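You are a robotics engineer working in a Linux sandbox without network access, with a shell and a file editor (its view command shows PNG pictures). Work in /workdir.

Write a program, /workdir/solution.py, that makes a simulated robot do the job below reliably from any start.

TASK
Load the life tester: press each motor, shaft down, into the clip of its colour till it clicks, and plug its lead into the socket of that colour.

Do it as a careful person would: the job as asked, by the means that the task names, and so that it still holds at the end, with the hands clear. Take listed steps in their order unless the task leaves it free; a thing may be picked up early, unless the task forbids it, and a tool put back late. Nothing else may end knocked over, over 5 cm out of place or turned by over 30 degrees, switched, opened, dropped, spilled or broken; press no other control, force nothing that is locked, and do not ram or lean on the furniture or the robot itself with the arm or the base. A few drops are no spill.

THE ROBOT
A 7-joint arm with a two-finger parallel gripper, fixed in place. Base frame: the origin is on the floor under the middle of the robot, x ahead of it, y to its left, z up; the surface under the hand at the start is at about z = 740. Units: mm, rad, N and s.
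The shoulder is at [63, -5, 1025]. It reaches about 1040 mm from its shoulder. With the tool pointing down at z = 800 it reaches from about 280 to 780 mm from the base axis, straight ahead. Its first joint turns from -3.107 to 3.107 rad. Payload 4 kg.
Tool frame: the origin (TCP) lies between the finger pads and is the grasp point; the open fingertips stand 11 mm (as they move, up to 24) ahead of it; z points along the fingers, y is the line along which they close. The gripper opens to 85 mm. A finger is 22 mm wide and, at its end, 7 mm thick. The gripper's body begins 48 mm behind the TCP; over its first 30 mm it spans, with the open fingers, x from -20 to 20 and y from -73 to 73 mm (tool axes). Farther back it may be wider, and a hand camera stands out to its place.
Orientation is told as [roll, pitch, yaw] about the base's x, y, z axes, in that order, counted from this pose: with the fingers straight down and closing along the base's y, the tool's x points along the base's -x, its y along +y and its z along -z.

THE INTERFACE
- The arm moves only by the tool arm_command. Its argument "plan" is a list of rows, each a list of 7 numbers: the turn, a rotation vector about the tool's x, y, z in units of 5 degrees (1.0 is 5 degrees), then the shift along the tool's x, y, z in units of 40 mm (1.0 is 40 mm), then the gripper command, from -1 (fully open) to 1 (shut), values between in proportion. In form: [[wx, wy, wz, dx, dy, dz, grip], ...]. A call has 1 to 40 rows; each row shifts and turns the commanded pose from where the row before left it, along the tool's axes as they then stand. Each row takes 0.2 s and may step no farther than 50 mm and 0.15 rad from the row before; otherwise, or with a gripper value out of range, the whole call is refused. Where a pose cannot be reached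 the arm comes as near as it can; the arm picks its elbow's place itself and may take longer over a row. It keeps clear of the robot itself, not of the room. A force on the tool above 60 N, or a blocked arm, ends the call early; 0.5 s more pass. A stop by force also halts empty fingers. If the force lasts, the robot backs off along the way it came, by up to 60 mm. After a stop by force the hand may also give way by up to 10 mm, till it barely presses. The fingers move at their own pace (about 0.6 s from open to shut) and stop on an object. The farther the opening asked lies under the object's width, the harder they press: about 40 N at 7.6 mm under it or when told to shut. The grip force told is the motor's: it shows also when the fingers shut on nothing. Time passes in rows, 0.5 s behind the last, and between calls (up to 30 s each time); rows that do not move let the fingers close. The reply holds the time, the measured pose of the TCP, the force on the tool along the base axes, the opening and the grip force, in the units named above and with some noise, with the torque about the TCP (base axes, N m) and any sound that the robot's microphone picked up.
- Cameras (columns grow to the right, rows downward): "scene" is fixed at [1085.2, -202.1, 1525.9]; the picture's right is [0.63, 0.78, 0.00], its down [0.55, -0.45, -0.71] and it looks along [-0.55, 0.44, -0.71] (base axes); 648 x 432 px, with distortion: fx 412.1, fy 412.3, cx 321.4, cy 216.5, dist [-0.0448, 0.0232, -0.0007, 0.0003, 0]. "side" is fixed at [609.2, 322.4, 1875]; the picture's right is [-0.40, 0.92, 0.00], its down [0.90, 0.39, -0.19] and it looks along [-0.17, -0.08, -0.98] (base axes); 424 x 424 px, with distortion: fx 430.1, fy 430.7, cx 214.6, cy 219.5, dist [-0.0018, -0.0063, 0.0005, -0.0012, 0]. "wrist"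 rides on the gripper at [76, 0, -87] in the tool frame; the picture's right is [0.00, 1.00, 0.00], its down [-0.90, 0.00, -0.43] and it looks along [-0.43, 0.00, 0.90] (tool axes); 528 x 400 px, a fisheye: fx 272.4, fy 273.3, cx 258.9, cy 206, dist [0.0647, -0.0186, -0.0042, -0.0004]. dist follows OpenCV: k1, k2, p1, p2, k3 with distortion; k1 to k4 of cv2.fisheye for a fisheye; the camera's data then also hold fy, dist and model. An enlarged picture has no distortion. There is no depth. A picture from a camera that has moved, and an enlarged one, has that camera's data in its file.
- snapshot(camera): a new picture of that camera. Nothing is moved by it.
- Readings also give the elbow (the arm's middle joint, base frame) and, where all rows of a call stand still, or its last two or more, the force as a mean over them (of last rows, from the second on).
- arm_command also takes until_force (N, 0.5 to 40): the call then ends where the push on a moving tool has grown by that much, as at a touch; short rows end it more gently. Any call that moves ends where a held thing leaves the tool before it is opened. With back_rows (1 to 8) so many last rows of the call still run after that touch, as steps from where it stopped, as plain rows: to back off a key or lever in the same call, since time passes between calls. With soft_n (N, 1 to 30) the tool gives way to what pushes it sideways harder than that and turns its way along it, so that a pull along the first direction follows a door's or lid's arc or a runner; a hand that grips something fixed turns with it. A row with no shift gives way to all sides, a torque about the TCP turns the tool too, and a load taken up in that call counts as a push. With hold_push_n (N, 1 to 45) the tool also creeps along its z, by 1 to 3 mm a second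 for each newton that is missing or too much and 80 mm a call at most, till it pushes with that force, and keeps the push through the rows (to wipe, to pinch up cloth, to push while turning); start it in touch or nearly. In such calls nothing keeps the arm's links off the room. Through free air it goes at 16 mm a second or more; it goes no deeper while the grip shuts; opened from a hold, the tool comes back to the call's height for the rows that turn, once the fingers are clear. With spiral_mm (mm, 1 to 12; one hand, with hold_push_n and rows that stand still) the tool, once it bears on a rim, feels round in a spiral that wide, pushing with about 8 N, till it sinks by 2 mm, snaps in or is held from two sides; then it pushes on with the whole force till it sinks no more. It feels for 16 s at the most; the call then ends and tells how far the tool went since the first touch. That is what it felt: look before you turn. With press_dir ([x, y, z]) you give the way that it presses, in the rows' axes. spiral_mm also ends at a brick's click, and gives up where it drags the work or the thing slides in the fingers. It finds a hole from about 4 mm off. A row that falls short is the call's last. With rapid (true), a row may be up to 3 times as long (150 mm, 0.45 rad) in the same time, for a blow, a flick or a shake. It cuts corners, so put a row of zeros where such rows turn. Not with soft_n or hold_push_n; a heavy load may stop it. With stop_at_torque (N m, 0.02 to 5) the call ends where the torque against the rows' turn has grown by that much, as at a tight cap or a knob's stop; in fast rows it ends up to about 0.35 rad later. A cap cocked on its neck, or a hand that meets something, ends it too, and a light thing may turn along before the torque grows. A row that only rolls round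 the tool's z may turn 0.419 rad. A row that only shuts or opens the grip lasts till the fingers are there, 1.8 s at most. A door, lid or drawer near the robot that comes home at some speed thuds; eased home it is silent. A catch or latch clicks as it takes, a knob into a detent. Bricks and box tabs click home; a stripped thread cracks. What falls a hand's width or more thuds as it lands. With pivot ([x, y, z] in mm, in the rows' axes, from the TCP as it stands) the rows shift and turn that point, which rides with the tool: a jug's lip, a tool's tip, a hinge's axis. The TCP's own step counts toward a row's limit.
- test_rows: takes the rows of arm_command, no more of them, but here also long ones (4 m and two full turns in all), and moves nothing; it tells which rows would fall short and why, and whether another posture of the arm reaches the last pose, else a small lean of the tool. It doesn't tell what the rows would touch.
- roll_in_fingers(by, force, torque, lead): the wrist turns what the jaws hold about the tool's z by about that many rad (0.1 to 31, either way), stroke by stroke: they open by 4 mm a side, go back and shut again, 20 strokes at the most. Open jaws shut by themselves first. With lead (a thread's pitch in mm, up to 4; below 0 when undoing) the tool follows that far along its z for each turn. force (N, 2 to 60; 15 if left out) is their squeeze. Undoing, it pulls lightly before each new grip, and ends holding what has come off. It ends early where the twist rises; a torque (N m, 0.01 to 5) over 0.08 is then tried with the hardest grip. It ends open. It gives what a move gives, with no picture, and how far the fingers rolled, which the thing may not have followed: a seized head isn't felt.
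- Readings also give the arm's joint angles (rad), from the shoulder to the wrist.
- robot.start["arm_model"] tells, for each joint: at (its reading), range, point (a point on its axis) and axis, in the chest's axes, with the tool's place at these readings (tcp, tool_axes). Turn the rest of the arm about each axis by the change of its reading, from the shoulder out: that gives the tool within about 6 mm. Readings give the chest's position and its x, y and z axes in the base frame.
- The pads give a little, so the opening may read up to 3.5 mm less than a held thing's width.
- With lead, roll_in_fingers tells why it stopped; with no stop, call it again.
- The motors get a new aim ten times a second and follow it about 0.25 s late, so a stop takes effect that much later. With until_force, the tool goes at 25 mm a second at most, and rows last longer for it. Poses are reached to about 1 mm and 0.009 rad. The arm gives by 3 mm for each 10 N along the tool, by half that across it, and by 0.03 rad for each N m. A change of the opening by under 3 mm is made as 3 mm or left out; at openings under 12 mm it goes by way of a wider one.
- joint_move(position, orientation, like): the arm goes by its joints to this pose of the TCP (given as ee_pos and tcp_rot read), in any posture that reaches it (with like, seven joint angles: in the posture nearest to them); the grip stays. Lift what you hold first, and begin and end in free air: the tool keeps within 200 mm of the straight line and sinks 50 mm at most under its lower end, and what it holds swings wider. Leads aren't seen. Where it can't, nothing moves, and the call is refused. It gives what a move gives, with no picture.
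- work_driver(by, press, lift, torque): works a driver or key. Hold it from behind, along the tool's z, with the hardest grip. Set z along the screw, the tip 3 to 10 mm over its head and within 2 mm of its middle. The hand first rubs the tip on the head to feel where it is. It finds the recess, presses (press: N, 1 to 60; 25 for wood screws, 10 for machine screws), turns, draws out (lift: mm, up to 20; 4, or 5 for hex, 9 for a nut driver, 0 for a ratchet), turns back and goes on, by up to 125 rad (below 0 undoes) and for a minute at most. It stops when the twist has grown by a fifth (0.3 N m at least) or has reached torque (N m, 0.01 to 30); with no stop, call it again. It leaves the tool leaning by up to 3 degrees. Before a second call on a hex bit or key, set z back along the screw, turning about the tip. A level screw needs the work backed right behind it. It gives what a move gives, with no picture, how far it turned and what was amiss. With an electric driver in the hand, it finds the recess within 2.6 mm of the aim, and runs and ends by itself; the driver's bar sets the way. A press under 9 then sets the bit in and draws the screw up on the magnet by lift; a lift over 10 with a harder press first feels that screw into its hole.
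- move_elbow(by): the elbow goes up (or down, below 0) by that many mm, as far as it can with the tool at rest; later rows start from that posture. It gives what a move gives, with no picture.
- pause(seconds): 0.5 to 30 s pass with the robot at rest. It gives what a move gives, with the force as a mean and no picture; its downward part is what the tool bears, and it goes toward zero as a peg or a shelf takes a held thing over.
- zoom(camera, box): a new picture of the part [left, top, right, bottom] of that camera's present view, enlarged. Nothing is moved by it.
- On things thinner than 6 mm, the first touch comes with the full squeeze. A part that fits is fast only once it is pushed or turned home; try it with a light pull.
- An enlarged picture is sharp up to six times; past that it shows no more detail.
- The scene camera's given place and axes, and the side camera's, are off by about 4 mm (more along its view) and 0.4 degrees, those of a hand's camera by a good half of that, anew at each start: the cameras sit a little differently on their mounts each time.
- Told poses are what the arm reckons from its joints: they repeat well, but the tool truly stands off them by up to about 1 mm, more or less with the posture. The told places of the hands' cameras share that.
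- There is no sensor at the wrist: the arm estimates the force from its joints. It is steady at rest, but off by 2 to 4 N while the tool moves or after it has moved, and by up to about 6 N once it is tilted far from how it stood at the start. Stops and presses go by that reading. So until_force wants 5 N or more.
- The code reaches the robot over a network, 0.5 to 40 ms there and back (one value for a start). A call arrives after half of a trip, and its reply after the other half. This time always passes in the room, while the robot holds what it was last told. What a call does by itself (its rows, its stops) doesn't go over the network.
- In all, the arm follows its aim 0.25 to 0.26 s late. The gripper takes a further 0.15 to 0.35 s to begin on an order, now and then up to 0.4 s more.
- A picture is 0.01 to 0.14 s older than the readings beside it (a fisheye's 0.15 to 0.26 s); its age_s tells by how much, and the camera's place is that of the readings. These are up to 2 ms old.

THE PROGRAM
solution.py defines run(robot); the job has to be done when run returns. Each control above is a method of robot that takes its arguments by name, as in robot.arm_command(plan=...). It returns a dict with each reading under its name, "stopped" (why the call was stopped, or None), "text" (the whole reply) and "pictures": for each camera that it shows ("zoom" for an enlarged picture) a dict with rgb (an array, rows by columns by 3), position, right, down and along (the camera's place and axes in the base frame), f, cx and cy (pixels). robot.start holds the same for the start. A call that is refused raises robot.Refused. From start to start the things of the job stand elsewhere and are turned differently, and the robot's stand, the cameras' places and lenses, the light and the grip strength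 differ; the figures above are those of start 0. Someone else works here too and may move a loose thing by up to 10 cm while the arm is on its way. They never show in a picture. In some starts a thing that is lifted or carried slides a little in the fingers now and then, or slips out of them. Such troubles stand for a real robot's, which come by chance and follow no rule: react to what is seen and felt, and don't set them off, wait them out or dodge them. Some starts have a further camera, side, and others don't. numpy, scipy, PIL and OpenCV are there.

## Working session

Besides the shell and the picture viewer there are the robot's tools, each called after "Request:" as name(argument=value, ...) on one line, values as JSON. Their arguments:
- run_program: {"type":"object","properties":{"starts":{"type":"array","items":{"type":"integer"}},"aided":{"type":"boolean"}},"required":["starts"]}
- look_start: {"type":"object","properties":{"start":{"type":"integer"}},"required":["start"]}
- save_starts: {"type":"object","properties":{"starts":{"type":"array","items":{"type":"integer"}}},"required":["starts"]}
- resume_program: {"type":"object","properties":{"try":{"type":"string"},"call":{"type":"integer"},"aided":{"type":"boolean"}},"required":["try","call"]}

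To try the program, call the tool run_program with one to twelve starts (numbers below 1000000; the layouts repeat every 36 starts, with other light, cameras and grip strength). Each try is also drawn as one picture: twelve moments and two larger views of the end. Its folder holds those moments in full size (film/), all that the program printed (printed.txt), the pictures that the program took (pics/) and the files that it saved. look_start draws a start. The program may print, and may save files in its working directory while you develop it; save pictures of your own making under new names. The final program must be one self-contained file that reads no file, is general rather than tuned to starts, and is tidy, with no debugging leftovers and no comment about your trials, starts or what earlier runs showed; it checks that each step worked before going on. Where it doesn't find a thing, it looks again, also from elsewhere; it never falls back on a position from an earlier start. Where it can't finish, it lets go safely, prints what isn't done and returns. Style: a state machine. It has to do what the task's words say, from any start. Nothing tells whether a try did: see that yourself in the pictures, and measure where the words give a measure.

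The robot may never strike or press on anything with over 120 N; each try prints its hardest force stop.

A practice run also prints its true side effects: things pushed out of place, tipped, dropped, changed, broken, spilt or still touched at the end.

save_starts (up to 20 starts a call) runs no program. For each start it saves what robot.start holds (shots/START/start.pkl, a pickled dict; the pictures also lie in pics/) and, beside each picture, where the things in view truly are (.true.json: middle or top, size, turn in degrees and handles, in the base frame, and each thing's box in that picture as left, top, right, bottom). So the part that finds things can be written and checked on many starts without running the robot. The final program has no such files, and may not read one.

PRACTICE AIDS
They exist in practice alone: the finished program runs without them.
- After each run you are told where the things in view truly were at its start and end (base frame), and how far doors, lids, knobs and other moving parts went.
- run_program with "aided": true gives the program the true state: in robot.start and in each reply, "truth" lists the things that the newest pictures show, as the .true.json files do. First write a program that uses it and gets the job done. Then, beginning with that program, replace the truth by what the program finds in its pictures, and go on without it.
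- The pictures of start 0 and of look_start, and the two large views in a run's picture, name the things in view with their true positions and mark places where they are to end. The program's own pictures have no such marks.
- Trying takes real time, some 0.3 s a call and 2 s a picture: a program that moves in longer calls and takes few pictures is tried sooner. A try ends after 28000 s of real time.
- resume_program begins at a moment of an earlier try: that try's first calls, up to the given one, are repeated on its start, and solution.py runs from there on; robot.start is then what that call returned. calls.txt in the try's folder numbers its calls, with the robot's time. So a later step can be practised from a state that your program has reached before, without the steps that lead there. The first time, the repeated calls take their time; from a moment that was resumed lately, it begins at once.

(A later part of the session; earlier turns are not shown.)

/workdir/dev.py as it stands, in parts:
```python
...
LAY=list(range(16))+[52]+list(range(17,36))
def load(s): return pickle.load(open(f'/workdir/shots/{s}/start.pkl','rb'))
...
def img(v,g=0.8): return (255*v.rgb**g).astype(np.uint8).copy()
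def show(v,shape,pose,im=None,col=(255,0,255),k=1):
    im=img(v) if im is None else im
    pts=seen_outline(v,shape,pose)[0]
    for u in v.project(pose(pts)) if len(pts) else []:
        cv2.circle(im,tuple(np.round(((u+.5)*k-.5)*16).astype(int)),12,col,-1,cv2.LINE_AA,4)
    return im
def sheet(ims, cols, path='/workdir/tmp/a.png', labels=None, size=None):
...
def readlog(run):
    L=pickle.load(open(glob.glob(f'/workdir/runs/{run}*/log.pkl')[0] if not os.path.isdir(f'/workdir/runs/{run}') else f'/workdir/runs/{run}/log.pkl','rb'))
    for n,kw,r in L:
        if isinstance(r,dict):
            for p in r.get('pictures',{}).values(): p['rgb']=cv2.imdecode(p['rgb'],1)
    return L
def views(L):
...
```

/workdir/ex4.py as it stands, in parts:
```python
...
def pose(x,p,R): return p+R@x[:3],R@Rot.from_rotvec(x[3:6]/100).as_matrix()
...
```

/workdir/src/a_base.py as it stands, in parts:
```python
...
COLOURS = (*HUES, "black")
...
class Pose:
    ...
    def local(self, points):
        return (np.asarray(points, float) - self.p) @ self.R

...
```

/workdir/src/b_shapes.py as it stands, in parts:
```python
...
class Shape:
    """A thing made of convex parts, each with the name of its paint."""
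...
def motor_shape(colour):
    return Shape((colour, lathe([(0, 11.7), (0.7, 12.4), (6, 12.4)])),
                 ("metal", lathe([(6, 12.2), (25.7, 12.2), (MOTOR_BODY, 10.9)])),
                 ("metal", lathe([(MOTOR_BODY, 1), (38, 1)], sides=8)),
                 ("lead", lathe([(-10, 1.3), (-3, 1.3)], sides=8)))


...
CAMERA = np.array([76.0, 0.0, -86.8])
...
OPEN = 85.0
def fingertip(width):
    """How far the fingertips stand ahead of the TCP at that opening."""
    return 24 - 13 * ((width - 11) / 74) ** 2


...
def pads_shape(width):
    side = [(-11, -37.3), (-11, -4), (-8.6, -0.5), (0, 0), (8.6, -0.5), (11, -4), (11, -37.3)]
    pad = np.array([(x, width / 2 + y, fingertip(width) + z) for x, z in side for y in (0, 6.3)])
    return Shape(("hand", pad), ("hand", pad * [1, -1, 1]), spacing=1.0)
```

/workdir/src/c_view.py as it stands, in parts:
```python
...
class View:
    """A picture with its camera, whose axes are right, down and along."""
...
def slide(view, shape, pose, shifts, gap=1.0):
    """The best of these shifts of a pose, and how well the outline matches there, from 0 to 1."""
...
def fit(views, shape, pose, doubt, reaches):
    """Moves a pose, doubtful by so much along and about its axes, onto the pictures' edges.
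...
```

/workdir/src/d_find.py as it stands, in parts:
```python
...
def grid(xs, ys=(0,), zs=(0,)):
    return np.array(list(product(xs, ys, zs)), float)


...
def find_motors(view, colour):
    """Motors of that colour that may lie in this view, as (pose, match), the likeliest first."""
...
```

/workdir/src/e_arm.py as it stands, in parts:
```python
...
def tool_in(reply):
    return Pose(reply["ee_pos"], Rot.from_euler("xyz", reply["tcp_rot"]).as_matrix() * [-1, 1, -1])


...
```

```bash
cd /workdir && cat src/a_base.py src/b_shapes.py src/c_view.py
```

```text
"""Load the life tester: press each motor into the clip of its colour, then plug its lead in.

Units are mm, rad, N and s; colour hues are in degrees.
"""
from functools import cache, cached_property
from itertools import combinations, product

import cv2
import numpy as np
from scipy.spatial import ConvexHull
from scipy.spatial.transform import Rotation as Rot

UP = np.array([0.0, 0.0, 1.0])
BENCH = 740.0
# Each hue with how far below and above it a paint may still lie.
HUES = {"red": (1, 5, 9), "orange": (18, 8, 11), "yellow": (42, 11, 14), "green": (135, 30, 30), "blue": (222, 22, 24)}
LEAD_HUE = (352, 14, 7)
COLOURS = (*HUES, "black")


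# ---------------------------------------------------------------- geometry

def unit(v):
    return np.asarray(v, float) / np.linalg.norm(v, axis=-1, keepdims=True)


def wrap(angle):
    return (angle + np.pi) % (2 * np.pi) - np.pi


def level(heading):
    return np.array([np.cos(heading), np.sin(heading), 0.0])


def heading_of(v):
    return np.arctan2(v[1], v[0])


def turn(rotvec):
    return Rot.from_rotvec(rotvec).as_matrix()


def ramp(x, zero, one):
    return np.clip((x - zero) / (one - zero), 0, 1)


class Pose:
    """A place and three axes (the columns of R)."""

    def __init__(self, p, R):
        self.p, self.R = np.array(p, float), np.array(R, float)

    def __call__(self, local):
        return np.asarray(local, float) @ self.R.T + self.p

    def __mul__(self, other):
        return Pose(self(other.p), self.R @ other.R)

    def local(self, points):
        return (np.asarray(points, float) - self.p) @ self.R

    def inverse(self):
        return Pose(-self.p @ self.R, self.R.T)

    def nudged(self, x):
        """Shifted by x[:3] and turned by x[3:], both in its own axes."""
        return self * Pose(x[:3], turn(x[3:]))

    @property
    def heading(self):
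        return heading_of(self.R[:, 0])


def upright(p, heading):
    return Pose(p, turn(UP * heading))


# ---------------------------------------------------------------- shapes of things

def block(x, y, z, bevel=0.0):
    """The corners of a box with the given ranges and bevelled edges."""
    corners = np.array(list(product(sorted(x), sorted(y), sorted(z))), float)
    inward = np.sign(corners.mean(0) - corners)
    return np.concatenate([corners + bevel * inward * (1 - keep) for keep in np.eye(3)])


def lathe(profile, axis=0, sides=32):
    """The corners of a turned part, from (place along the axis, radius) pairs."""
    a = np.arange(sides) * 2 * np.pi / sides
    rings = [np.stack([0 * a + s, r * np.cos(a), r * np.sin(a)], 1) for s, r in profile]
    return np.roll(np.concatenate(rings), axis, 1)


class Shape:
    """A thing made of convex parts, each with the name of its paint."""

    def __init__(self, *parts, spacing=1.5):
        self.parts, self.spacing = parts, spacing
        self.paints = np.array([paint for paint, _ in parts] + ["air"])
        self.hulls = [ConvexHull(corners) for _, corners in parts]
        self.planes = [np.unique(hull.equations.round(6), axis=0) for hull in self.hulls]

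    @cached_property
    def edges(self):
        """Points along all edges, and the edges' directions there."""
        points, ways = [], []
        for hull in self.hulls:
            for face, k in product(range(len(hull.simplices)), range(3)):
                other = hull.neighbors[face, k]
                if face < other and hull.equations[face, :3] @ hull.equations[other, :3] < 0.9999:
                    a, b = hull.points[np.delete(hull.simplices[face], k)]
                    n = max(1, round(np.linalg.norm(b - a) / self.spacing))
                    points += [a + (b - a) * (i + 0.5) / n for i in range(n)]
                    ways += [b - a] * n
        return np.array(points), np.array(ways)

    def cast(self, eye, points):
        """The paint first met from the eye toward each point, and at what share of the way."""
        depths = []
        for planes in self.planes:
            slope = (points - eye) @ planes[:, :3].T + 1e-12
            share = -(planes[:, :3] @ eye + planes[:, 3]) / slope
            enter, leave = np.where(slope < 0, share, 0).max(1), np.where(slope > 0, share, np.inf).min(1)
            depths.append(np.where(enter < leave, enter, np.inf))
        depths = np.array(depths + [np.full(len(points), 1e6)])
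        return self.paints[depths.argmin(0)], depths.min(0)

    def outline(self, eye):
        """The visible borders between paints: points, directions across, and the paints on both sides."""
        points, ways = self.edges
        across = unit(np.cross(ways, points - eye))
        (a, depth_a), (b, depth_b) = (self.cast(eye, points + side * across) for side in (0.03, -0.03))
        keep = (a != b) & (np.minimum(depth_a, depth_b) > 1 - 1.5 / np.linalg.norm(eye))
        return points[keep], across[keep], a[keep], b[keep]


# A motor's x runs from the middle of its cap's back to the shaft; a plug's from its shoulder to the nose.
MOTOR_RADIUS, MOTOR_BODY = 12.3, 27.0
PLUG_WIDTH, PLUG_HEIGHT, PLUG_NOSE = 15.0, 12.0, 8.0


@cache
def motor_shape(colour):
    return Shape((colour, lathe([(0, 11.7), (0.7, 12.4), (6, 12.4)])),
                 ("metal", lathe([(6, 12.2), (25.7, 12.2), (MOTOR_BODY, 10.9)])),
                 ("metal", lathe([(MOTOR_BODY, 1), (38, 1)], sides=8)),
                 ("lead", lathe([(-10, 1.3), (-3, 1.3)], sides=8)))


@cache
def plug_shape(colour):
    return Shape(("white", block((-21, 0), (-7.5, 7.5), (-6, 6), 1)),
                 ("white", block((-1, PLUG_NOSE), (-4.5, 4.5), (-3.05, 3.05), 0.75)),
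                 (colour, block((-17.4, -14.6), (-7.55, 7.55), (-6.05, 6.05))),
                 ("lead", lathe([(-28, 1.3), (-21, 1.3)], sides=8)), spacing=1.0)


# The tester's x runs from its sockets to its back, and its origin is in the middle of the clips' rims.
PITCH, RIM_HEIGHT, CLIP_HEIGHT, CLIP_RADIUS = 62.0, 70.5, 20.5, 17.83
FACE, SOCKET_HEIGHT, CUP_DEPTH = -40.0, 27.5, 14.0
SLOTS = PITCH * (2.5 - np.arange(6))
CLIP = lathe([(-CLIP_HEIGHT, CLIP_RADIUS), (-0.7, CLIP_RADIUS), (0, CLIP_RADIUS - 0.7)], axis=2)


def clips_shape(colours, places):
    return Shape(*((colour, CLIP + [0, y, 0]) for colour, y in zip(colours, places)), spacing=2.5)


def socket_shape(colour):
    """A socket's opening, at the origin, and the stripe above it."""
    return Shape(("black", block((0, 0.02), (-5.2, 5.2), (-3.67, 3.67))),
                 (colour, block((0, 0.02), (-18, 18), (14.2, 20.1))), spacing=0.7)


CAMERA = np.array([76.0, 0.0, -86.8])
CAMERA_AXES = np.array([[0, 1, 0], unit([-0.904, 0, -0.427]), unit([-0.427, 0, 0.904])]).T
OPEN = 85.0


def fingertip(width):
    """How far the fingertips stand ahead of the TCP at that opening."""
    return 24 - 13 * ((width - 11) / 74) ** 2


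def hand_boxes(width):
    """The hand as boxes (x, y and z ranges) in the tool's frame: the pads first, the camera and wrist last."""
    tip, gap = fingertip(width), width / 2
    finger = [(11, gap, gap + 7.5, tip - 38, tip), (8, gap + 1, gap + 13, tip - 38, tip - 9),
              (14, gap + 2, gap + 22, tip - 58, tip - 30), (20, gap + 1, gap + 33, -78, tip - 50)]
    boxes = [((-x, x), sorted((side * y0, side * y1)), (z0, z1)) for x, y0, y1, z0, z1 in finger for side in (-1, 1)]
    return np.array(boxes + [((-20, 20), (-gap - 1, gap + 1), (-78, min(tip - 66, -48))), ((-38, 38), (-48, 48), (-165, -78)),
                             ((-60, -30), (-30, 30), (-135, -92)), ((58, 94), (-18, 18), (-140, -70)),
                             ((-48, 80), (-48, 48), (-290, -138))])


def pads_shape(width):
    side = [(-11, -37.3), (-11, -4), (-8.6, -0.5), (0, 0), (8.6, -0.5), (11, -4), (11, -37.3)]
    pad = np.array([(x, width / 2 + y, fingertip(width) + z) for x, z in side for y in (0, 6.3)])
    return Shape(("hand", pad), ("hand", pad * [1, -1, 1]), spacing=1.0)


# ---------------------------------------------------------------- pictures

class View:
    """A picture with its camera, whose axes are right, down and along."""

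    def __init__(self, picture, place=None, tool=None, width=OPEN, hue_shift=0.0):
        self.rgb = np.asarray(picture["rgb"], np.float32) / 255
        axes = np.array([picture[k] for k in ("right", "down", "along")]).T
        self.pose = Pose(picture["position"] if place is None else place, axes)
        self.focal = np.array([picture["f"], picture.get("fy", picture["f"])])
        self.centre = np.array([picture["cx"], picture["cy"]])
        self.model, self.dist = picture.get("model"), picture.get("dist")
        self.size = np.array(self.rgb.shape[1::-1])
        self.tool, self.width, self.hue_shift = tool, width, hue_shift
        self.maps = {}

    def _stretch(self, r):
        terms = self.dist if self.model == "fisheye" else self.dist[:2] if self.model else ()
        return 1 + sum(k * r ** (2 * i + 2) for i, k in enumerate(terms))

    def project(self, points):
        c = self.pose.local(points)
        off = np.hypot(c[..., :1], c[..., 1:2]) + 1e-9
        angle = np.minimum(np.arctan2(off, c[..., 2:]), 1.4 if self.model == "fisheye" else 1.0)
        r = angle if self.model == "fisheye" else np.tan(angle)
        return c[..., :2] / off * r * self._stretch(r) * self.focal + self.centre

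    def rays(self, pixels):
        xy = (np.asarray(pixels, float) - self.centre) / self.focal
        r = seen = np.linalg.norm(xy, axis=-1, keepdims=True) + 1e-9
        for _ in range(6):
            r = seen / self._stretch(r)
        angle = r if self.model == "fisheye" else np.arctan(r)
        return np.concatenate([xy / seen * np.sin(angle), np.cos(angle)], -1) @ self.pose.R.T

    def at_height(self, pixels, z):
        d = self.rays(pixels)
        return self.pose.p + d * (z - self.pose.p[2]) / np.minimum(d[..., 2:], -0.05)

    def scale(self, point):
        """Pixels to the millimetre at that point."""
        return self.focal[0] / np.linalg.norm(point - self.pose.p)

    def sample(self, image, pixels):
        """The image at a table of pixels."""
        return cv2.remap(image, pixels.astype(np.float32), None, cv2.INTER_LINEAR, borderMode=cv2.BORDER_REPLICATE)

    def shows(self, points):
        """Which points are in the picture and not behind the hand."""
        pixels = self.project(points)
        inside = ((pixels > 3) & (pixels < self.size - 4)).all(-1)
        return inside & (self.sample(self.hand_mask, pixels[None])[0] == 0)

    def mask_of(self, parts):
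        mask = np.zeros(self.size[::-1], np.uint8)
        for corners in parts:
            cv2.fillConvexPoly(mask, cv2.convexHull(self.project(corners).round().astype(np.int32)), 1)
        return mask

    @cached_property
    def hand_mask(self):
        boxes = hand_boxes(self.width)[:9] if self.tool else []
        return self.mask_of(self.tool(block(*(box + [-0.5, 0.5]))) for box in boxes)

    @cached_property
    def smooth(self):
        return cv2.GaussianBlur(self.rgb, (0, 0), 0.7)

    @cached_property
    def lab(self):
        return cv2.cvtColor(self.smooth, cv2.COLOR_RGB2Lab)

    @cached_property
    def hsv(self):
        return cv2.split(cv2.cvtColor(self.smooth, cv2.COLOR_RGB2HSV))

    @cached_property
    def grey(self):
        """The brightness of the pale ground."""
        _, saturation, value = self.hsv
        pale = (saturation < 0.3) & (self.hand_mask == 0)
        return float(np.median(value[pale])) if pale.any() else 0.5

    def paint(self, name):
        """How much each pixel looks like that paint, from 0 to 1."""
        if name not in self.maps:
            hue, saturation, value = self.hsv
            if name in HUES or name == "lead":
                middle, below, above = HUES.get(name, LEAD_HUE)
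                off = (hue - middle - self.hue_shift + 180) % 360 - 180
                like = ramp(off / np.where(off < 0, -below, above), 1.4, 0.6)
                like *= ramp(saturation, 0.22, 0.5) * ramp(value, 0.05, 0.12)
            elif name in ("black", "hand"):
                like = ramp(value / self.grey, 0.75, 0.25) * ramp(saturation * value, 0.13, 0.06)
            else:
                like = ramp(value - self.grey, 0.08, 0.22) * ramp(saturation, 0.3, 0.15)
            self.maps[name] = like.astype(np.float32)
        return self.maps[name]

    def disc(self, size, z=BENCH):
        """A round brush of that many mm."""
        pixels = 2 * int(size * self.scale(self.at_height(self.size / 2, z)) / 2) + 1
        return cv2.getStructuringElement(cv2.MORPH_ELLIPSE, (pixels, pixels))

    def blobs(self, mask, z, least, most):
        """Middles and pixels of the mask's patches whose areas at that height lie between these."""
        count, labels, stats, middles = cv2.connectedComponentsWithStats(np.uint8((mask > 0) & (self.hand_mask == 0)))
        places = self.at_height(middles, z)
        areas = stats[:, 4] * (np.linalg.norm(places - self.pose.p, axis=1) / self.focal[0]) ** 2
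        return [(places[k], np.argwhere(labels == k)[:, ::-1]) for k in range(1, count) if least < areas[k] < most]


def contrast(view, pixels_a, pixels_b, a, b):
    """How well pairs of pixels look like a border between the paints a and b (a row for each border)."""
    score = np.zeros(pixels_a.shape[:2], np.float32)
    for name in {*a, *b} - {"air", "metal"}:
        image = view.paint(name)
        sign = (a == name) * 1 - (b == name)
        score += sign[:, None] * (view.sample(image, pixels_a) - view.sample(image, pixels_b))
    plain = np.isin(a, ("air", "metal")) & np.isin(b, ("air", "metal"))
    if plain.any():
        step = np.linalg.norm(view.sample(view.lab, pixels_a[plain]) - view.sample(view.lab, pixels_b[plain]), axis=2)
        score[plain] = np.minimum(step / 25, 0.6)
    return np.clip(score, -1, 1)


def seen_outline(view, shape, pose):
    """The shape's outline as far as this view shows it."""
    outline = shape.outline(pose.local(view.pose.p))
    keep = view.shows(pose(outline[0])) if len(outline[0]) else []
    return [part[keep] for part in outline]


def slide(view, shape, pose, shifts, gap=1.0):
    """The best of these shifts of a pose, and how well the outline matches there, from 0 to 1."""
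    points, across, a, b = seen_outline(view, shape, pose)
    if len(points) < 20:
        return pose, 0.0
    sides = (view.project(pose(points + side * across)[:, None] + shifts) for side in (gap, -gap))
    scores = contrast(view, *sides, a, b).mean(0)
    return Pose(pose.p + shifts[scores.argmax()], pose.R), float(scores.max())


def find_edges(view, shape, pose, reach):
    """For points of the outline: the nearest fitting edge in the picture, and the way across it."""
    points, across, a, b = seen_outline(view, shape, pose)
    if not len(points):
        return points, np.zeros((0, 2)), np.zeros((0, 2)), np.zeros(0, bool)
    pixels = view.project(pose(points))
    normals = unit(view.project(pose(points + 0.2 * across)) - pixels)
    scale = view.scale(pose.p)
    span, gap = max(reach * scale, 1.5), max(0.6 * scale, 2.0)
    steps = np.arange(-span - 1.5, span + 1.6, 0.5)
    line, normal = pixels[:, None] + normals[:, None] * steps[:, None], normals[:, None]
    step = np.linalg.norm(view.sample(view.lab, line + normal) - view.sample(view.lab, line - normal), axis=2)
    step *= ramp(contrast(view, line + gap * normal, line - gap * normal, a, b), -0.1, 0.3)
    peak = (step * np.exp(-0.5 * (steps / span) ** 2))[:, 3:-3].argmax(1) + 3
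    near = peak[:, None] + np.arange(-3, 4)
    strength = np.take_along_axis(step, near, 1)
    weights = np.maximum(strength - 0.5 * strength.max(1, keepdims=True), 1e-9)
    offset = (weights * steps[near]).sum(1) / weights.sum(1)
    return points, pixels + normals * offset[:, None], normals, strength[:, 3] > 2.5


def fit(views, shape, pose, doubt, reaches):
    """Moves a pose, doubtful by so much along and about its axes, onto the pictures' edges.

    Also gives the share of the outline that lies on an edge in the end.
    """
    doubt, x, share = np.array(doubt, float), np.zeros(6), 0.0
    for reach in reaches:
        seen = [(view, *find_edges(view, shape, pose.nudged(x * doubt), reach)) for view in views]
        found = np.concatenate([part[-1] for part in seen])
        if found.sum() < 10:
            return pose, 0.0
        scale = np.concatenate([np.full(len(points), view.scale(pose.p)) for view, points, *_ in seen])

        def misses(y):
            at = pose.nudged(y * doubt)
            return np.concatenate([((view.project(at(points)) - edges) * normals).sum(1)
                                   for view, points, edges, normals, _ in seen])

        miss, move = misses(x), np.zeros(6)
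        slopes = np.stack([(misses(x + 0.01 * e) - miss) / 0.01 for e in np.eye(6)], 1)
        for _ in range(8):
            weights = 0.3 * found / (1 + ((miss + slopes @ move) / np.maximum(0.5, reach * scale / 3)) ** 2)
            move = -np.linalg.solve(slopes.T @ (slopes * weights[:, None]) + np.eye(6), slopes.T @ (miss * weights) + x)
        x = x + move
        share = np.mean(found & (np.abs(misses(x)) < np.maximum(1.0, 0.3 * scale)))
    return pose.nudged(x * doubt), float(share)
```

```bash
cd /workdir && cat src/d_find.py src/e_arm.py src/z_log.py ex6.py
```

```text
# ---------------------------------------------------------------- finding things

def grid(xs, ys=(0,), zs=(0,)):
    return np.array(list(product(xs, ys, zs)), float)


def camera_place(view, tool):
    """Where the hand's camera sits in the tool's frame, judged by the open fingers in its picture."""
    pads, steps = pads_shape(OPEN), np.arange(-8, 8.1)
    rough, _ = slide(view, pads, tool, grid(steps, steps, (-4, 0, 4)) @ view.pose.R.T)
    seen, share = fit([view], pads, rough, (3, 3, 3, 0, 0, 0), (2, 1, 0.7, 0.5))
    return CAMERA - tool.local(seen.p) if share > 0.4 else None


def clip_row(view):
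    """The clips that stand in a row in this view: the row's direction, and their places by colour."""
    marks = [(colour, place) for colour in COLOURS
             for place, _ in view.blobs(view.paint(colour) > 0.5, BENCH + RIM_HEIGHT - 8, 450, 1900)]
    best, row = 2.0, None
    for (colour_a, a), (colour_b, b) in combinations(marks, 2):
        span = np.linalg.norm(b - a)
        steps = round(span / PITCH)
        if colour_a == colour_b or not 1 <= steps <= 5 or abs(span - steps * PITCH) > 12:
            continue
        members, score = {}, 0.0
        for colour, place in marks:
            k = round((place - a) @ (b - a) / span ** 2 * steps)
            miss = np.linalg.norm(place - a - (b - a) * k / steps)
            if 0 <= k <= steps and miss < 10 and colour not in members:
                members[colour] = place
                score += 1 - miss / 30
        if score > best:
            best, row = score, (unit(b - a), members)
    return row


def rough_tester(row):
    """The pose of the middle of a row of clips, facing the robot."""
    along, members = row
    middle = np.mean(list(members.values()), 0)
    back = np.cross(along, UP)
    return upright([*middle[:2], BENCH + RIM_HEIGHT], heading_of(back * np.sign(back @ middle)))


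def best_match(view, shape, anchor, places, roll=0.0):
    """The best level pose of a shape with its anchor point at one of these places, and its match."""
    best, middle = (None, 0.0), places.mean(0)
    for heading in np.arange(24) * np.pi / 12:
        R = turn(UP * heading) @ turn([roll, 0, 0])
        match = slide(view, shape, Pose(middle - R @ anchor, R), places - middle, gap=1.4)
        best = max(best, match, key=lambda m: m[1])
    return best


def settle(views, shape, pose):
    """Fits a thing that lies about level on the bench, and gives its match in the last view."""
    pose, _ = fit(views, shape, pose, (3, 3, 0.3, 0, 0.01, 0.15), (3, 2, 1.2))
    pose, _ = fit(views, shape, pose, (2, 2, 1.5, 0, 0.04, 0.05), (1.2, 0.8))
    return pose, slide(views[-1], shape, pose, np.zeros((1, 3)), gap=0.9)[1]


def spots(view, pixels, z, spacing=1.5):
    """The places of these pixels at that height, thinned out."""
    return np.unique((view.at_height(pixels, z)[:, :2] / spacing).round(), axis=0) @ np.eye(2, 3) * spacing + UP * z


def find_motors(view, colour):
    """Motors of that colour that may lie in this view, as (pose, match), the likeliest first."""
    mask = np.uint8(view.paint(colour) > 0.55)
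    if colour == "black":
        mask &= cv2.dilate(np.uint8(view.paint("lead") > 0.5), view.disc(26))
    found = []
    for _, pixels in view.blobs(cv2.erode(mask, view.disc(3)), BENCH + MOTOR_RADIUS, 6, 900):
        places = spots(view, pixels, BENCH + MOTOR_RADIUS)
        near = (places[:, None] + grid((-1.5, 0, 1.5), (-1.5, 0, 1.5))).reshape(-1, 3)
        pose, match = best_match(view, motor_shape(colour), [3, 0, 0], np.unique(near, axis=0))
        if match > 0.2:
            found.append(settle([view], motor_shape(colour), pose))
    return sorted(found, key=lambda m: -m[1])


def find_plugs(view, colour):
    """Plugs of that colour that may lie in this view, as (pose, match), the likeliest first."""
    white = cv2.morphologyEx(np.uint8(view.paint("white") > 0.5), cv2.MORPH_CLOSE, view.disc(5))
    band = np.uint8(view.paint(colour) > 0.3) & white
    found = []
    for place, _ in view.blobs(cv2.morphologyEx(band, cv2.MORPH_OPEN, view.disc(1.2)), BENCH + PLUG_HEIGHT, 8, 120):
        for roll, half in ((0, PLUG_HEIGHT / 2), (np.pi / 2, PLUG_WIDTH / 2)):
            places = place + grid(np.arange(-6, 6.1, 1.5), np.arange(-6, 6.1, 1.5), [BENCH + half - place[2]])
            pose, match = best_match(view, plug_shape(colour), [-16, 0, 0], places, roll)
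            if match > 0.25:
                found.append(settle([view], plug_shape(colour), pose))
    return sorted(found, key=lambda m: -m[1])


# ---------------------------------------------------------------- the arm

# A station is a pose of the tool as (x, y, z, heading, roll, tilt). The heading is that of the camera's
# side, and the tilt swings the fingers from straight down toward it. A path is a list of stations.
FLIP = np.diag([1.0, -1.0, -1.0])
TRAVEL_HEIGHT = 930.0
SPARE = 0.12


def axes_at(stations):
    return Rot.from_euler("ZXY", np.asarray(stations)[..., 3:] * [1, 1, -1]).as_matrix() @ FLIP


def pose_at(station):
    return Pose(station[:3], axes_at(station))


def station_of(pose, near=0.0):
    heading, roll, pitch = Rot.from_matrix(pose.R @ FLIP).as_euler("ZXY")
    return np.array([*pose.p, near + wrap(heading - near), roll, -pitch])


def station_with(point, angles, held):
    """The station with these angles that brings a point of the tool's frame to this place."""
    station = np.array([0, 0, 0, *angles], float)
    station[:3] = point - axes_at(station) @ held
    return station


def shifted(station, by):
    return station + [*by, 0, 0, 0]


def drawn_back(station, by):
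    return shifted(station, -by * axes_at(station)[:, 2])


def at_height(station, z):
    return shifted(station, UP * (z - station[2]))


def steps_between(a, b, step, angle):
    gap = np.abs(b - a)
    return max(1, int(np.ceil(max(np.linalg.norm(gap[..., :3], axis=-1).max() / step,
                                  np.linalg.norm(gap[..., 3:], axis=-1).max() / angle))))


def tool_in(reply):
    return Pose(reply["ee_pos"], Rot.from_euler("xyz", reply["tcp_rot"]).as_matrix() * [-1, 1, -1])


class Joints:
    """The arm's kinematics, for many postures at once."""

    def __init__(self, start):
        model, chest = start["arm_model"], Pose(start["chest position"], np.array(start["chest axes"]).T)
        self.zero, (self.low, self.high) = np.array(model["at"]), np.array(model["range"]).T
        self.points, self.axes = chest(model["point"]), unit(np.array(model["axis"]) @ chest.R.T)
        self.tool = Pose(chest(model["tcp"]), tool_in(start).R)

    def forward(self, q):
        R, shift, points, axes = np.eye(3)[None], np.zeros((len(q), 3)), [], []
        for point, axis, angles in zip(self.points, self.axes, (q - self.zero).T):
            points.append(R @ point + shift)
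            axes.append(R @ axis + 0 * shift)
            R = R @ turn(np.outer(angles, axis))
            shift = points[-1] - R @ point
        return R @ self.tool.p + shift, R @ self.tool.R, np.stack(points, 1), np.stack(axes, 1)

    def follow(self, q, stations, rounds):
        """The postures that the least joint motion leads to, and what each has to spare to its limits."""
        aim = axes_at(stations)
        for _ in range(rounds):
            p, R, points, axes = self.forward(q)
            miss = np.hstack([(stations[:, :3] - p) / 300, Rot.from_matrix(aim @ R.transpose(0, 2, 1)).as_rotvec()])
            Jt = np.concatenate([np.cross(axes, p[:, None] - points) / 300, axes], 2)
            move = (Jt @ np.linalg.solve(Jt.transpose(0, 2, 1) @ Jt + 1e-3 * np.eye(6), miss[..., None]))[..., 0]
            q = np.clip(q + move / np.maximum(1, 2 * np.abs(move).max(1, keepdims=True)), self.low, self.high)
        off_base = (np.linalg.norm(points[:, 5, :2], axis=1) - 170) / 200
        spare = np.minimum(np.minimum(q - self.low, self.high - q).min(1), off_base)
        return q, spare - 30 * np.linalg.norm(miss, axis=1)

    def seeds(self, stations):
        bearing = np.arctan2(stations[:, 1], stations[:, 0] - self.points[1, 0])
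        twist = wrap(stations[:, 3] - bearing)
        twists = [np.clip(twist, -2.8, 2.8), np.where(np.abs(twist) > 2, -np.sign(twist) * 2.8, twist)]
        return np.array([np.stack(np.broadcast_arrays(bearing + swing / 2, 0.8, swing, 1.3, -0.6 * swing, 1.1, roll), 1)
                         for swing in (0, -0.55, 0.55, -1.1, 1.1) for roll in twists])

    def rate(self, paths, posture=None):
        """For each path: the least that the joints have to spare, and the posture to begin in."""
        paths = np.array(paths)
        first = self.seeds(paths[:, 0]) if posture is None else np.tile(posture, (1, len(paths), 1))
        many = np.tile(paths, (len(first), 1, 1))
        first, spare = self.follow(first.reshape(-1, 7), many[:, 0], 20)
        q = first.copy()
        for k in range(paths.shape[1] - 1):
            n = steps_between(paths[:, k], paths[:, k + 1], 100, 0.3)
            for share in np.arange(1, n + 1) / n:
                live = spare > -0.1
                if live.any():
                    q[live], now = self.follow(q[live], many[live, k] * (1 - share) + many[live, k + 1] * share, 4)
                    spare[live] = np.minimum(spare[live], now)
        spare, first = spare.reshape(-1, len(paths)), first.reshape(-1, len(paths), 7)
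        best = (np.minimum(spare, 0.45) - 0.05 * np.abs(first[..., 2])).argmax(0), np.arange(len(paths))
        return spare[best], first[best]


class Arm:
    """Moves the robot, keeps its newest readings and takes its pictures."""

    def __init__(self, robot):
        self.robot, self.joints = robot, Joints(robot.start)
        self.wrist, self.camera = View(robot.start["pictures"]["wrist"]), CAMERA
        self.opening, self.clicked = OPEN, False
        self.note(robot.start)
        self.aim = self.tool

    def note(self, reply):
        self.tool, self.posture = tool_in(reply), np.array(reply["joint angles"])
        self.width, self.force = reply["width"], np.array(reply.get("mean force", reply["ft_force"]))
        text = reply.get("text", "")
        self.clicked |= any(line.startswith("heard") and ("snap" in line or "click" in line) for line in text.split("\n"))
        if "now the measured one" in text:
            self.aim = self.tool
        return not reply.get("stopped") and "out of reach" not in text

    def row(self, to):
        step = self.aim.inverse() * to
        self.aim = to
        turned = Rot.from_matrix(step.R).as_rotvec()
        return [*(turned / np.radians(5)).tolist(), *(step.p / 40).tolist(), 1 - 2 * self.opening / OPEN]

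    def move(self, *path, step=40.0, angle=0.12, rest=0, **options):
        """Goes along the path and tells whether it came to its end."""
        stations = [station_of(self.aim, path[0][3])]
        for to in path:
            stations += list(np.linspace(stations[-1], to, steps_between(stations[-1], to, step, angle) + 1)[1:])
        stations = stations[1:] + stations[-1:] * rest
        for k in range(0, len(stations), 40):
            if not self.note(self.robot.arm_command(plan=[self.row(pose_at(s)) for s in stations[k:k + 40]], **options)):
                return False
        return True

    def stay(self, rows=1, **options):
        return self.note(self.robot.arm_command(plan=[self.row(self.aim)] * rows, **options))

    def grip(self, opening):
        self.opening = opening
        self.stay()

    @property
    def station(self):
        return station_of(self.aim)

    def rise(self, z=TRAVEL_HEIGHT):
        return self.aim.p[2] > z - 2 or self.move(at_height(self.station, z), until_force=10)

    def travel(self, station, posture, splits=2):
        """Goes by the joints, high over the bench, and tells whether it got there."""
        pose = pose_at(station)
        try:
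            reply = self.robot.joint_move(position=pose.p.tolist(), like=posture.tolist(),
                                          orientation=Rot.from_matrix(pose.R * [-1, 1, -1]).as_euler("xyz").tolist())
        except self.robot.Refused:
            between = (self.posture + posture)[None] / 2
            p, R, _, _ = self.joints.forward(between)
            halfway = at_height(station_of(Pose(p[0], R[0])), max(p[0, 2], TRAVEL_HEIGHT + 70))
            between, _ = self.joints.follow(between, halfway[None], 10)
            return splits > 0 and self.travel(halfway, between[0], splits - 1) and self.travel(station, posture, splits - 1)
        self.aim = pose
        return self.note(reply)

    def zoom(self, point, field):
        """An enlarged picture of the hand's camera that spans about so many mm round a point."""
        self.wrist.pose = self.tool * Pose(self.camera, CAMERA_AXES)
        half = np.clip(self.wrist.focal[0] * np.arctan(field / 2 / np.linalg.norm(point - self.wrist.pose.p)), 40, 150)
        middle = np.clip(self.wrist.project(point), half, self.wrist.size - half)
        box = [int(v) for v in (*(middle - half), *(middle + half))]
        picture = self.robot.zoom(camera="wrist", box=box)["pictures"]["zoom"]
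        return View(picture, self.tool(self.camera), self.tool, self.width)

    def look(self, point, distance, field, side=0.0):
        """A picture of a point from about straight above, with the camera's side turned so far from outward."""
        outward, options = heading_of(point), []
        for slant, off_axis, swing in product((0, 0.15, 0.3, 0.5, -0.15), (0.2, 0.42), (0, -1.2, 1.2, -2.3, 2.3)):
            ray = unit(level(outward) * np.tan(slant) - UP)
            heading = outward + side + swing
            angles = (heading, np.arcsin(ray @ level(heading + np.pi / 2)),
                      np.arcsin(ray @ level(heading)) + 0.44 - off_axis)
            station = station_with(point - ray * distance, angles, self.camera)
            options.append((3 * abs(slant) + 0.15 * abs(swing) + 0.3 * off_axis,
                            at_height(station, max(station[2], TRAVEL_HEIGHT))))
        spare, postures = self.joints.rate([[station] for _, station in options])
        self.rise()
        for k in np.argsort([cost for cost, _ in options] + 20 * np.maximum(SPARE + 0.08 - spare, 0))[:3]:
            if self.travel(options[k][1], postures[k]):
                break
        self.stay()
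        return self.zoom(point, field)


import pickle as _pk, time as _tm
class _Spy:
    def __init__(s,r): s.r=r; s.start=r.start; s.Refused=r.Refused; s.log=[('start',{},_strip(r.start))]
    def __getattr__(s,name):
        def call(**kw):
            try: out=getattr(s.r,name)(**kw)
            except s.r.Refused as e:
                s.log.append((name,kw,'REFUSED '+str(e))); raise
            s.log.append((name,kw,_strip(out))); return out
        return call
def _strip(r):
    r=dict(r)
    if 'pictures' in r: r['pictures']={k:dict(p,rgb=cv2.imencode('.png',np.asarray(p['rgb'],np.uint8))[1]) for k,p in r['pictures'].items()}
    return r
_run=run
def run(robot):
    s=_Spy(robot)
    try: _run(s)
    finally: _pk.dump(s.log,open('log.pkl','wb'))
def run(robot):
    A=Arm(robot); st=robot.start
    A.camera=camera_place(View(st['pictures']['wrist'],A.tool(CAMERA)),A.tool)
    T=rough_tester(clip_row(View(st['pictures']['scene'])))
    V=[A.look(T.p,380,460)]
    for x,y in ((-170,-340),(-170,0),(-170,340),(70,340),(70,-340)):
        V.append(A.look(T([x,y,-60]),420,450))
    for c in COLOURS:
        C=sorted([m for v in V[:6] for m in find_motors(v,c)],key=lambda m:-m[1]); tried=[]
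        for p,m in C:
            l=T.local(p.p)
            if (abs(l[0])<45 and abs(l[1])<180) or any(np.linalg.norm(p.p-q)<50 for q in tried): continue
            tried.append(p.p); v=A.look(p([10,0,0]),290,190); R=find_motors(v,c)
            if (R and R[0][1]>.45) or len(tried)>2: break
```

```bash
cd /workdir && cat > t7.py <<'E'
exec(open('dev.py').read())
for s in LAY:
    st=load(s); T=tool_in(st); v=View(st['pictures']['wrist'],T(CAMERA))
    pads, steps = pads_shape(OPEN), np.arange(-8, 8.1)
    rough, m = slide(v, pads, T, grid(steps, steps, (-4, 0, 4)) @ v.pose.R.T)
    seen, share = fit([v], pads, rough, (3, 3, 3, 0, 0, 0), (2, 1, 0.7, 0.5))
    print(s,round(m,2),round(share,2),T.local(rough.p),T.local(seen.p),round(v.grey,2))
E
python t7.py; ls runs
```

```text
0 0.41 0.6 [5.42 0.01 2.57] [ 3.03 -0.25  2.81] 0.72
1 0.36 0.62 [0. 0. 0.] [ 0.53 -0.09 -0.34] 0.46
2 0.39 0.59 [ 1.72 -0.   -3.61] [ 1.33 -0.17 -3.  ] 0.63
3 0.39 0.6 [ 3.52 -2.   -2.76] [ 0.9  -2.19 -2.92] 0.6
4 0.3 0.31 [-7.14  1.01  1.03] [-8.1   1.14  3.18] 0.46
5 0.37 0.59 [ 2.63  1.   -3.18] [ 1.58  0.88 -2.26] 0.67
6 0.38 0.61 [ 4.52 -2.99  2.15] [ 2.05 -3.14  2.38] 0.54
7 0.34 0.61 [ 4.43 -2.   -2.32] [ 1.45 -1.37  0.78] 0.54
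8 0.4 0.62 [2.71 0.   1.29] [0.21 0.01 2.3 ] 0.59
9 0.38 0.61 [ 5.33  0.01 -1.89] [ 3.35  0.11 -0.36] 0.58
10 0.42 0.62 [ 0.82 -2.   -4.04] [-0.09 -1.51 -2.83] 0.47
11 0.35 0.59 [3.61 2.   1.72] [1.56 1.54 2.05] 0.43
12 0.31 0.6 [-1.72 -0.99  3.61] [-1.38 -0.74  3.23] 0.5
13 0.4 0.62 [ 4.43 -0.99 -2.32] [ 2.72 -0.71 -0.61] 0.49
14 0.34 0.56 [ 4.43 -1.   -2.31] [ 1.6  -0.95  0.28] 0.51
15 0.36 0.59 [1.8  1.   0.86] [1.67 1.09 0.82] 0.51
52 0.4 0.6 [3.61 1.   1.72] [1.91 1.26 2.93] 0.4
17 0.37 0.61 [-1.72 -2.    3.61] [-3.51 -1.62  5.36] 0.55
18 0.35 0.58 [ 3.53 -0.01 -2.75] [-0.21  0.66 -0.41] 0.65
19 0.4 0.61 [ 0.9  -1.    0.43] [ 0.7  -0.53  0.64] 0.5
20 0.39 0.6 [ 3.52 -0.   -2.75] [ 2.24  0.58 -2.15] 0.61
21 0.43 0.6 [0.9  3.   0.43] [0.31 2.95 1.56] 0.49
22 0.39 0.61 [ 4.43  1.99 -2.33] [ 4.1   2.25 -2.3 ] 0.58
23 0.35 0.58 [-0.  1. -0.] [-1.91  0.99  2.14] 0.49
24 0.33 0.32 [-8.04  1.    0.61] [-8.69  1.19 -0.54] 0.43
25 0.37 0.35 [ 5.33 -0.   -1.9 ] [ 4.09 -0.31 -1.56] 0.52
26 0.34 0.62 [ 2.71 -0.    1.29] [-0.03  0.63  2.1 ] 0.67
27 0.42 0.61 [ 4.43  2.   -2.32] [ 2.08  2.41 -0.51] 0.59
28 0.37 0.61 [ 2.62  1.   -3.18] [ 2.42  0.84 -3.12] 0.55
29 0.37 0.6 [ 5.42 -1.    2.58] [ 2.25 -0.59  2.84] 0.64
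30 0.42 0.57 [ 2.63  0.99 -3.18] [ 2.27  1.29 -2.58] 0.58
31 0.33 0.56 [ 5.42 -0.01  2.58] [2.86 0.1  2.47] 0.41
32 0.48 0.61 [ 3.52 -2.01 -2.75] [ 1.28 -1.99 -0.79] 0.53
33 0.37 0.59 [ 2.71 -0.    1.29] [-0.37  0.36  4.76] 0.48
34 0.39 0.6 [ 2.71 -0.    1.29] [2.52 0.52 2.09] 0.52
35 0.36 0.37 [-0.9   2.   -0.43] [-0.69  2.25  0.89] 0.44
003_start0
004_start0
005_start0
006_start0
007_start0
008_start0
010_start0
011_start0
012_start0
013_start0
014_start15
014_start2
015_start0
015_start1
015_start10
015_start11
015_start12
015_start3
015_start4
015_start5
015_start6
015_start7
015_start8
015_start9
```

```bash
cd /workdir && cat > t7.py <<'E'
exec(open('dev.py').read())
ims=[];labs=[]
for s in (4,24,25,35,1,0):
    st=load(s); T=tool_in(st); v=View(st['pictures']['wrist'],T(CAMERA))
    pads, steps = pads_shape(OPEN), np.arange(-8, 8.1)
    rough, m = slide(v, pads, T, grid(steps, steps, (-4, 0, 4)) @ v.pose.R.T)
    seen, share = fit([v], pads, rough, (3, 3, 3, 0, 0, 0), (2, 1, 0.7, 0.5))
    im=cv2.resize(img(v,0.6),None,fx=3,fy=3,interpolation=cv2.INTER_CUBIC)
    im=show(v,pads,seen,im,k=3)
    ims.append(im[560:1000,300:1300]); labs.append(s)
sheet(ims,2,labels=labs,size=800)
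E
python t7.py
```

```text
(no output)
```

View /workdir/tmp/a.png

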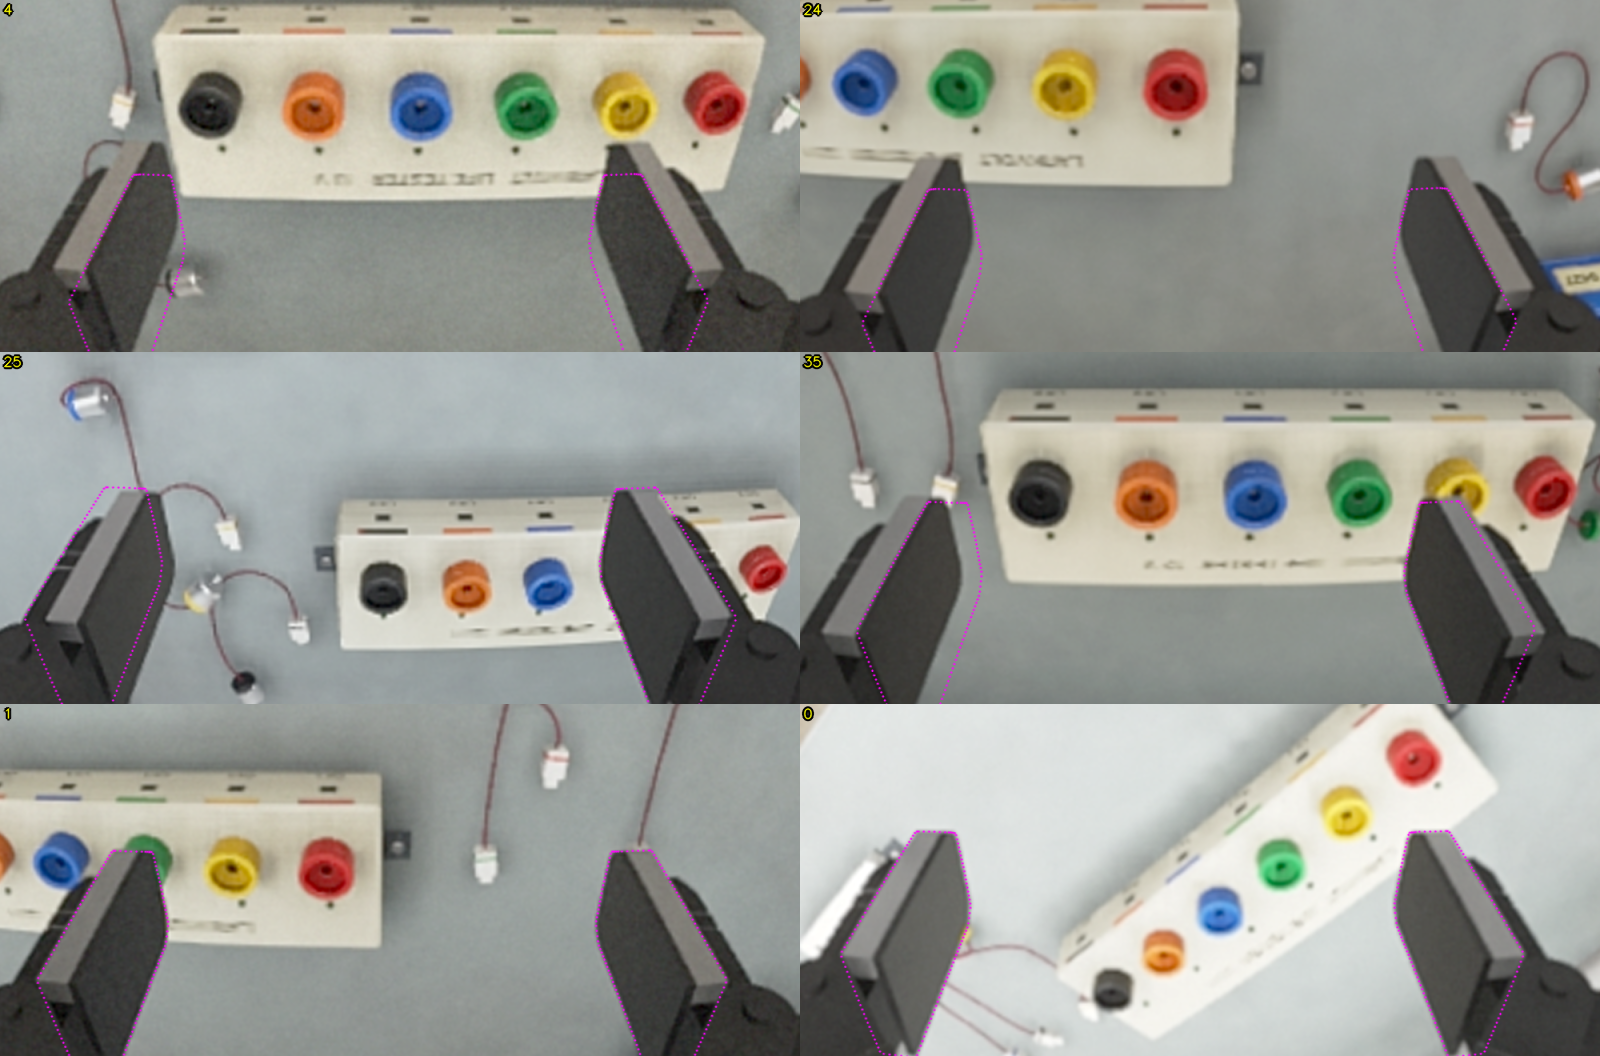

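```bash
cd /workdir && python - <<'E'
import re
s=open('src/b_shapes.py').read()
old=s[s.index('def pads_shape'):]
new='''def pads_shape(width):
    """The finger pads: their inner faces are dark, and their rims paler."""
    side = [(-11, -37.3), (-11, -4), (-8.6, -0.5), (0, 0), (8.6, -0.5), (11, -4), (11, -37.3)]
    parts = [(paint, np.array([(x, sign * (width / 2 + y), fingertip(width) + z) for x, z in side for y in ys]))
             for paint, ys in (("black", (-0.02, 0)), ("metal", (0, 6.3))) for sign in (-1, 1)]
    return Shape(*parts, spacing=1.0)
'''
open('src/b_shapes.py','w').write(s.replace(old,new))
E
cat > t7.py <<'E'
exec(open('dev.py').read())
for s in LAY:
    st=load(s); T=tool_in(st); v=View(st['pictures']['wrist'],T(CAMERA))
    pads, steps = pads_shape(OPEN), np.arange(-8, 8.1)
    rough, m = slide(v, pads, T, grid(steps, steps, (-4, 0, 4)) @ v.pose.R.T)
    seen, share = fit([v], pads, rough, (3, 3, 3, 0, 0, 0), (2, 1, 0.7, 0.5))
    print(s,round(m,2),round(share,2),T.local(rough.p),T.local(seen.p),round(v.grey,2))
E
python t7.py
```

```text
0 0.57 0.54 [3.61 0.   1.72] [ 3.19 -0.25  2.66] 0.72
1 0.58 0.54 [1.8  0.   0.86] [ 0.69 -0.09 -0.45] 0.46
2 0.62 0.54 [ 2.63 -0.01 -3.18] [ 1.53 -0.16 -3.05] 0.63
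3 0.69 0.56 [ 1.71 -2.   -3.61] [ 1.04 -2.18 -2.92] 0.6
4 0.61 0.52 [0.9  1.   0.43] [-0.45  1.06  3.2 ] 0.46
5 0.66 0.54 [ 2.63  1.   -3.18] [ 1.84  0.89 -2.39] 0.67
6 0.65 0.55 [ 2.71 -3.    1.29] [ 2.16 -3.12  2.33] 0.54
7 0.62 0.56 [ 2.71 -1.    1.29] [ 1.55 -1.36  0.79] 0.54
8 0.7 0.55 [1.81 0.   0.86] [0.37 0.01 2.25] 0.59
9 0.6 0.55 [ 4.43  0.01 -2.32] [ 3.5   0.12 -0.45] 0.58
10 0.58 0.54 [ 0.82 -2.   -4.04] [ 0.03 -1.51 -2.88] 0.47
11 0.59 0.52 [2.71 2.   1.29] [1.77 1.57 1.95] 0.43
12 0.57 0.55 [ 0.08 -1.    4.47] [-1.22 -0.74  3.14] 0.5
13 0.6 0.55 [ 4.43 -0.99 -2.32] [ 2.91 -0.69 -0.7 ] 0.49
14 0.59 0.53 [ 2.71 -1.    1.29] [ 1.74 -0.95  0.18] 0.51
15 0.52 0.55 [2.71 1.   1.29] [1.77 1.09 0.67] 0.51
52 0.66 0.55 [2.71 1.   1.29] [2.02 1.26 2.87] 0.4
17 0.53 0.55 [-1.72 -2.    3.61] [-3.37 -1.61  5.29] 0.55
18 0.61 0.54 [0.9  1.   0.43] [-0.03  0.67 -0.33] 0.65
19 0.57 0.55 [ 0.9  -1.    0.43] [ 0.84 -0.54  0.54] 0.5
20 0.56 0.55 [ 3.53  1.   -2.75] [ 2.43  0.58 -2.24] 0.61
21 0.58 0.54 [0.9  3.   0.43] [0.46 2.94 1.33] 0.49
22 0.58 0.56 [ 5.33  1.99 -1.89] [ 4.23  2.25 -2.41] 0.58
23 0.61 0.53 [-0.  1. -0.] [-1.73  0.99  2.01] 0.49
24 0.63 0.55 [-0.  1. -0.] [-1.    1.03 -0.84] 0.43
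25 0.64 0.54 [2.71 1.   1.29] [1.53 1.08 1.49] 0.52
26 0.57 0.55 [0.9  1.   0.43] [0.09 0.63 2.04] 0.67
27 0.6 0.55 [ 3.52  2.   -2.75] [ 2.22  2.41 -0.6 ] 0.59
28 0.58 0.56 [ 3.52  1.   -2.76] [ 2.62  0.86 -3.21] 0.55
29 0.61 0.55 [ 3.61 -1.    1.72] [ 2.39 -0.58  2.75] 0.64
30 0.57 0.53 [ 3.53  0.99 -2.75] [ 2.48  1.28 -2.82] 0.58
31 0.72 0.55 [ 3.61 -0.    1.72] [3.   0.12 2.4 ] 0.41
32 0.66 0.56 [ 2.62 -2.   -3.18] [ 1.43 -1.99 -0.88] 0.53
33 0.54 0.54 [ 0.09 -0.    4.47] [-0.17  0.36  4.57] 0.48
34 0.57 0.55 [ 2.71 -0.    1.29] [2.67 0.51 2.07] 0.52
35 0.56 0.55 [ 4.43 -0.   -2.32] [ 3.5   0.15 -3.78] 0.44
```

```bash
cd /workdir && cat > t8.py <<'E'
exec(open('dev.py').read())
ims=[];labs=[]
for run in sys.argv[1:]:
    V=views(readlog(run))
    for c,v in zip(COLOURS,V[-6:]):
        R=find_motors(v,c); im=img(v)
        if R: im=show(v,motor_shape(c),R[0][0],im)
        ims.append(im); labs.append(f'{run[4:]} {c} {R[0][1]:.2f} z{R[0][0].p[2]:.1f}' if R else f'{run} {c}')
sheet(ims,6,labels=labs,size=330)
E
python t8.py 015_start0 015_start1 015_start3 015_start5 015_start6
```

```text
(no output)
```

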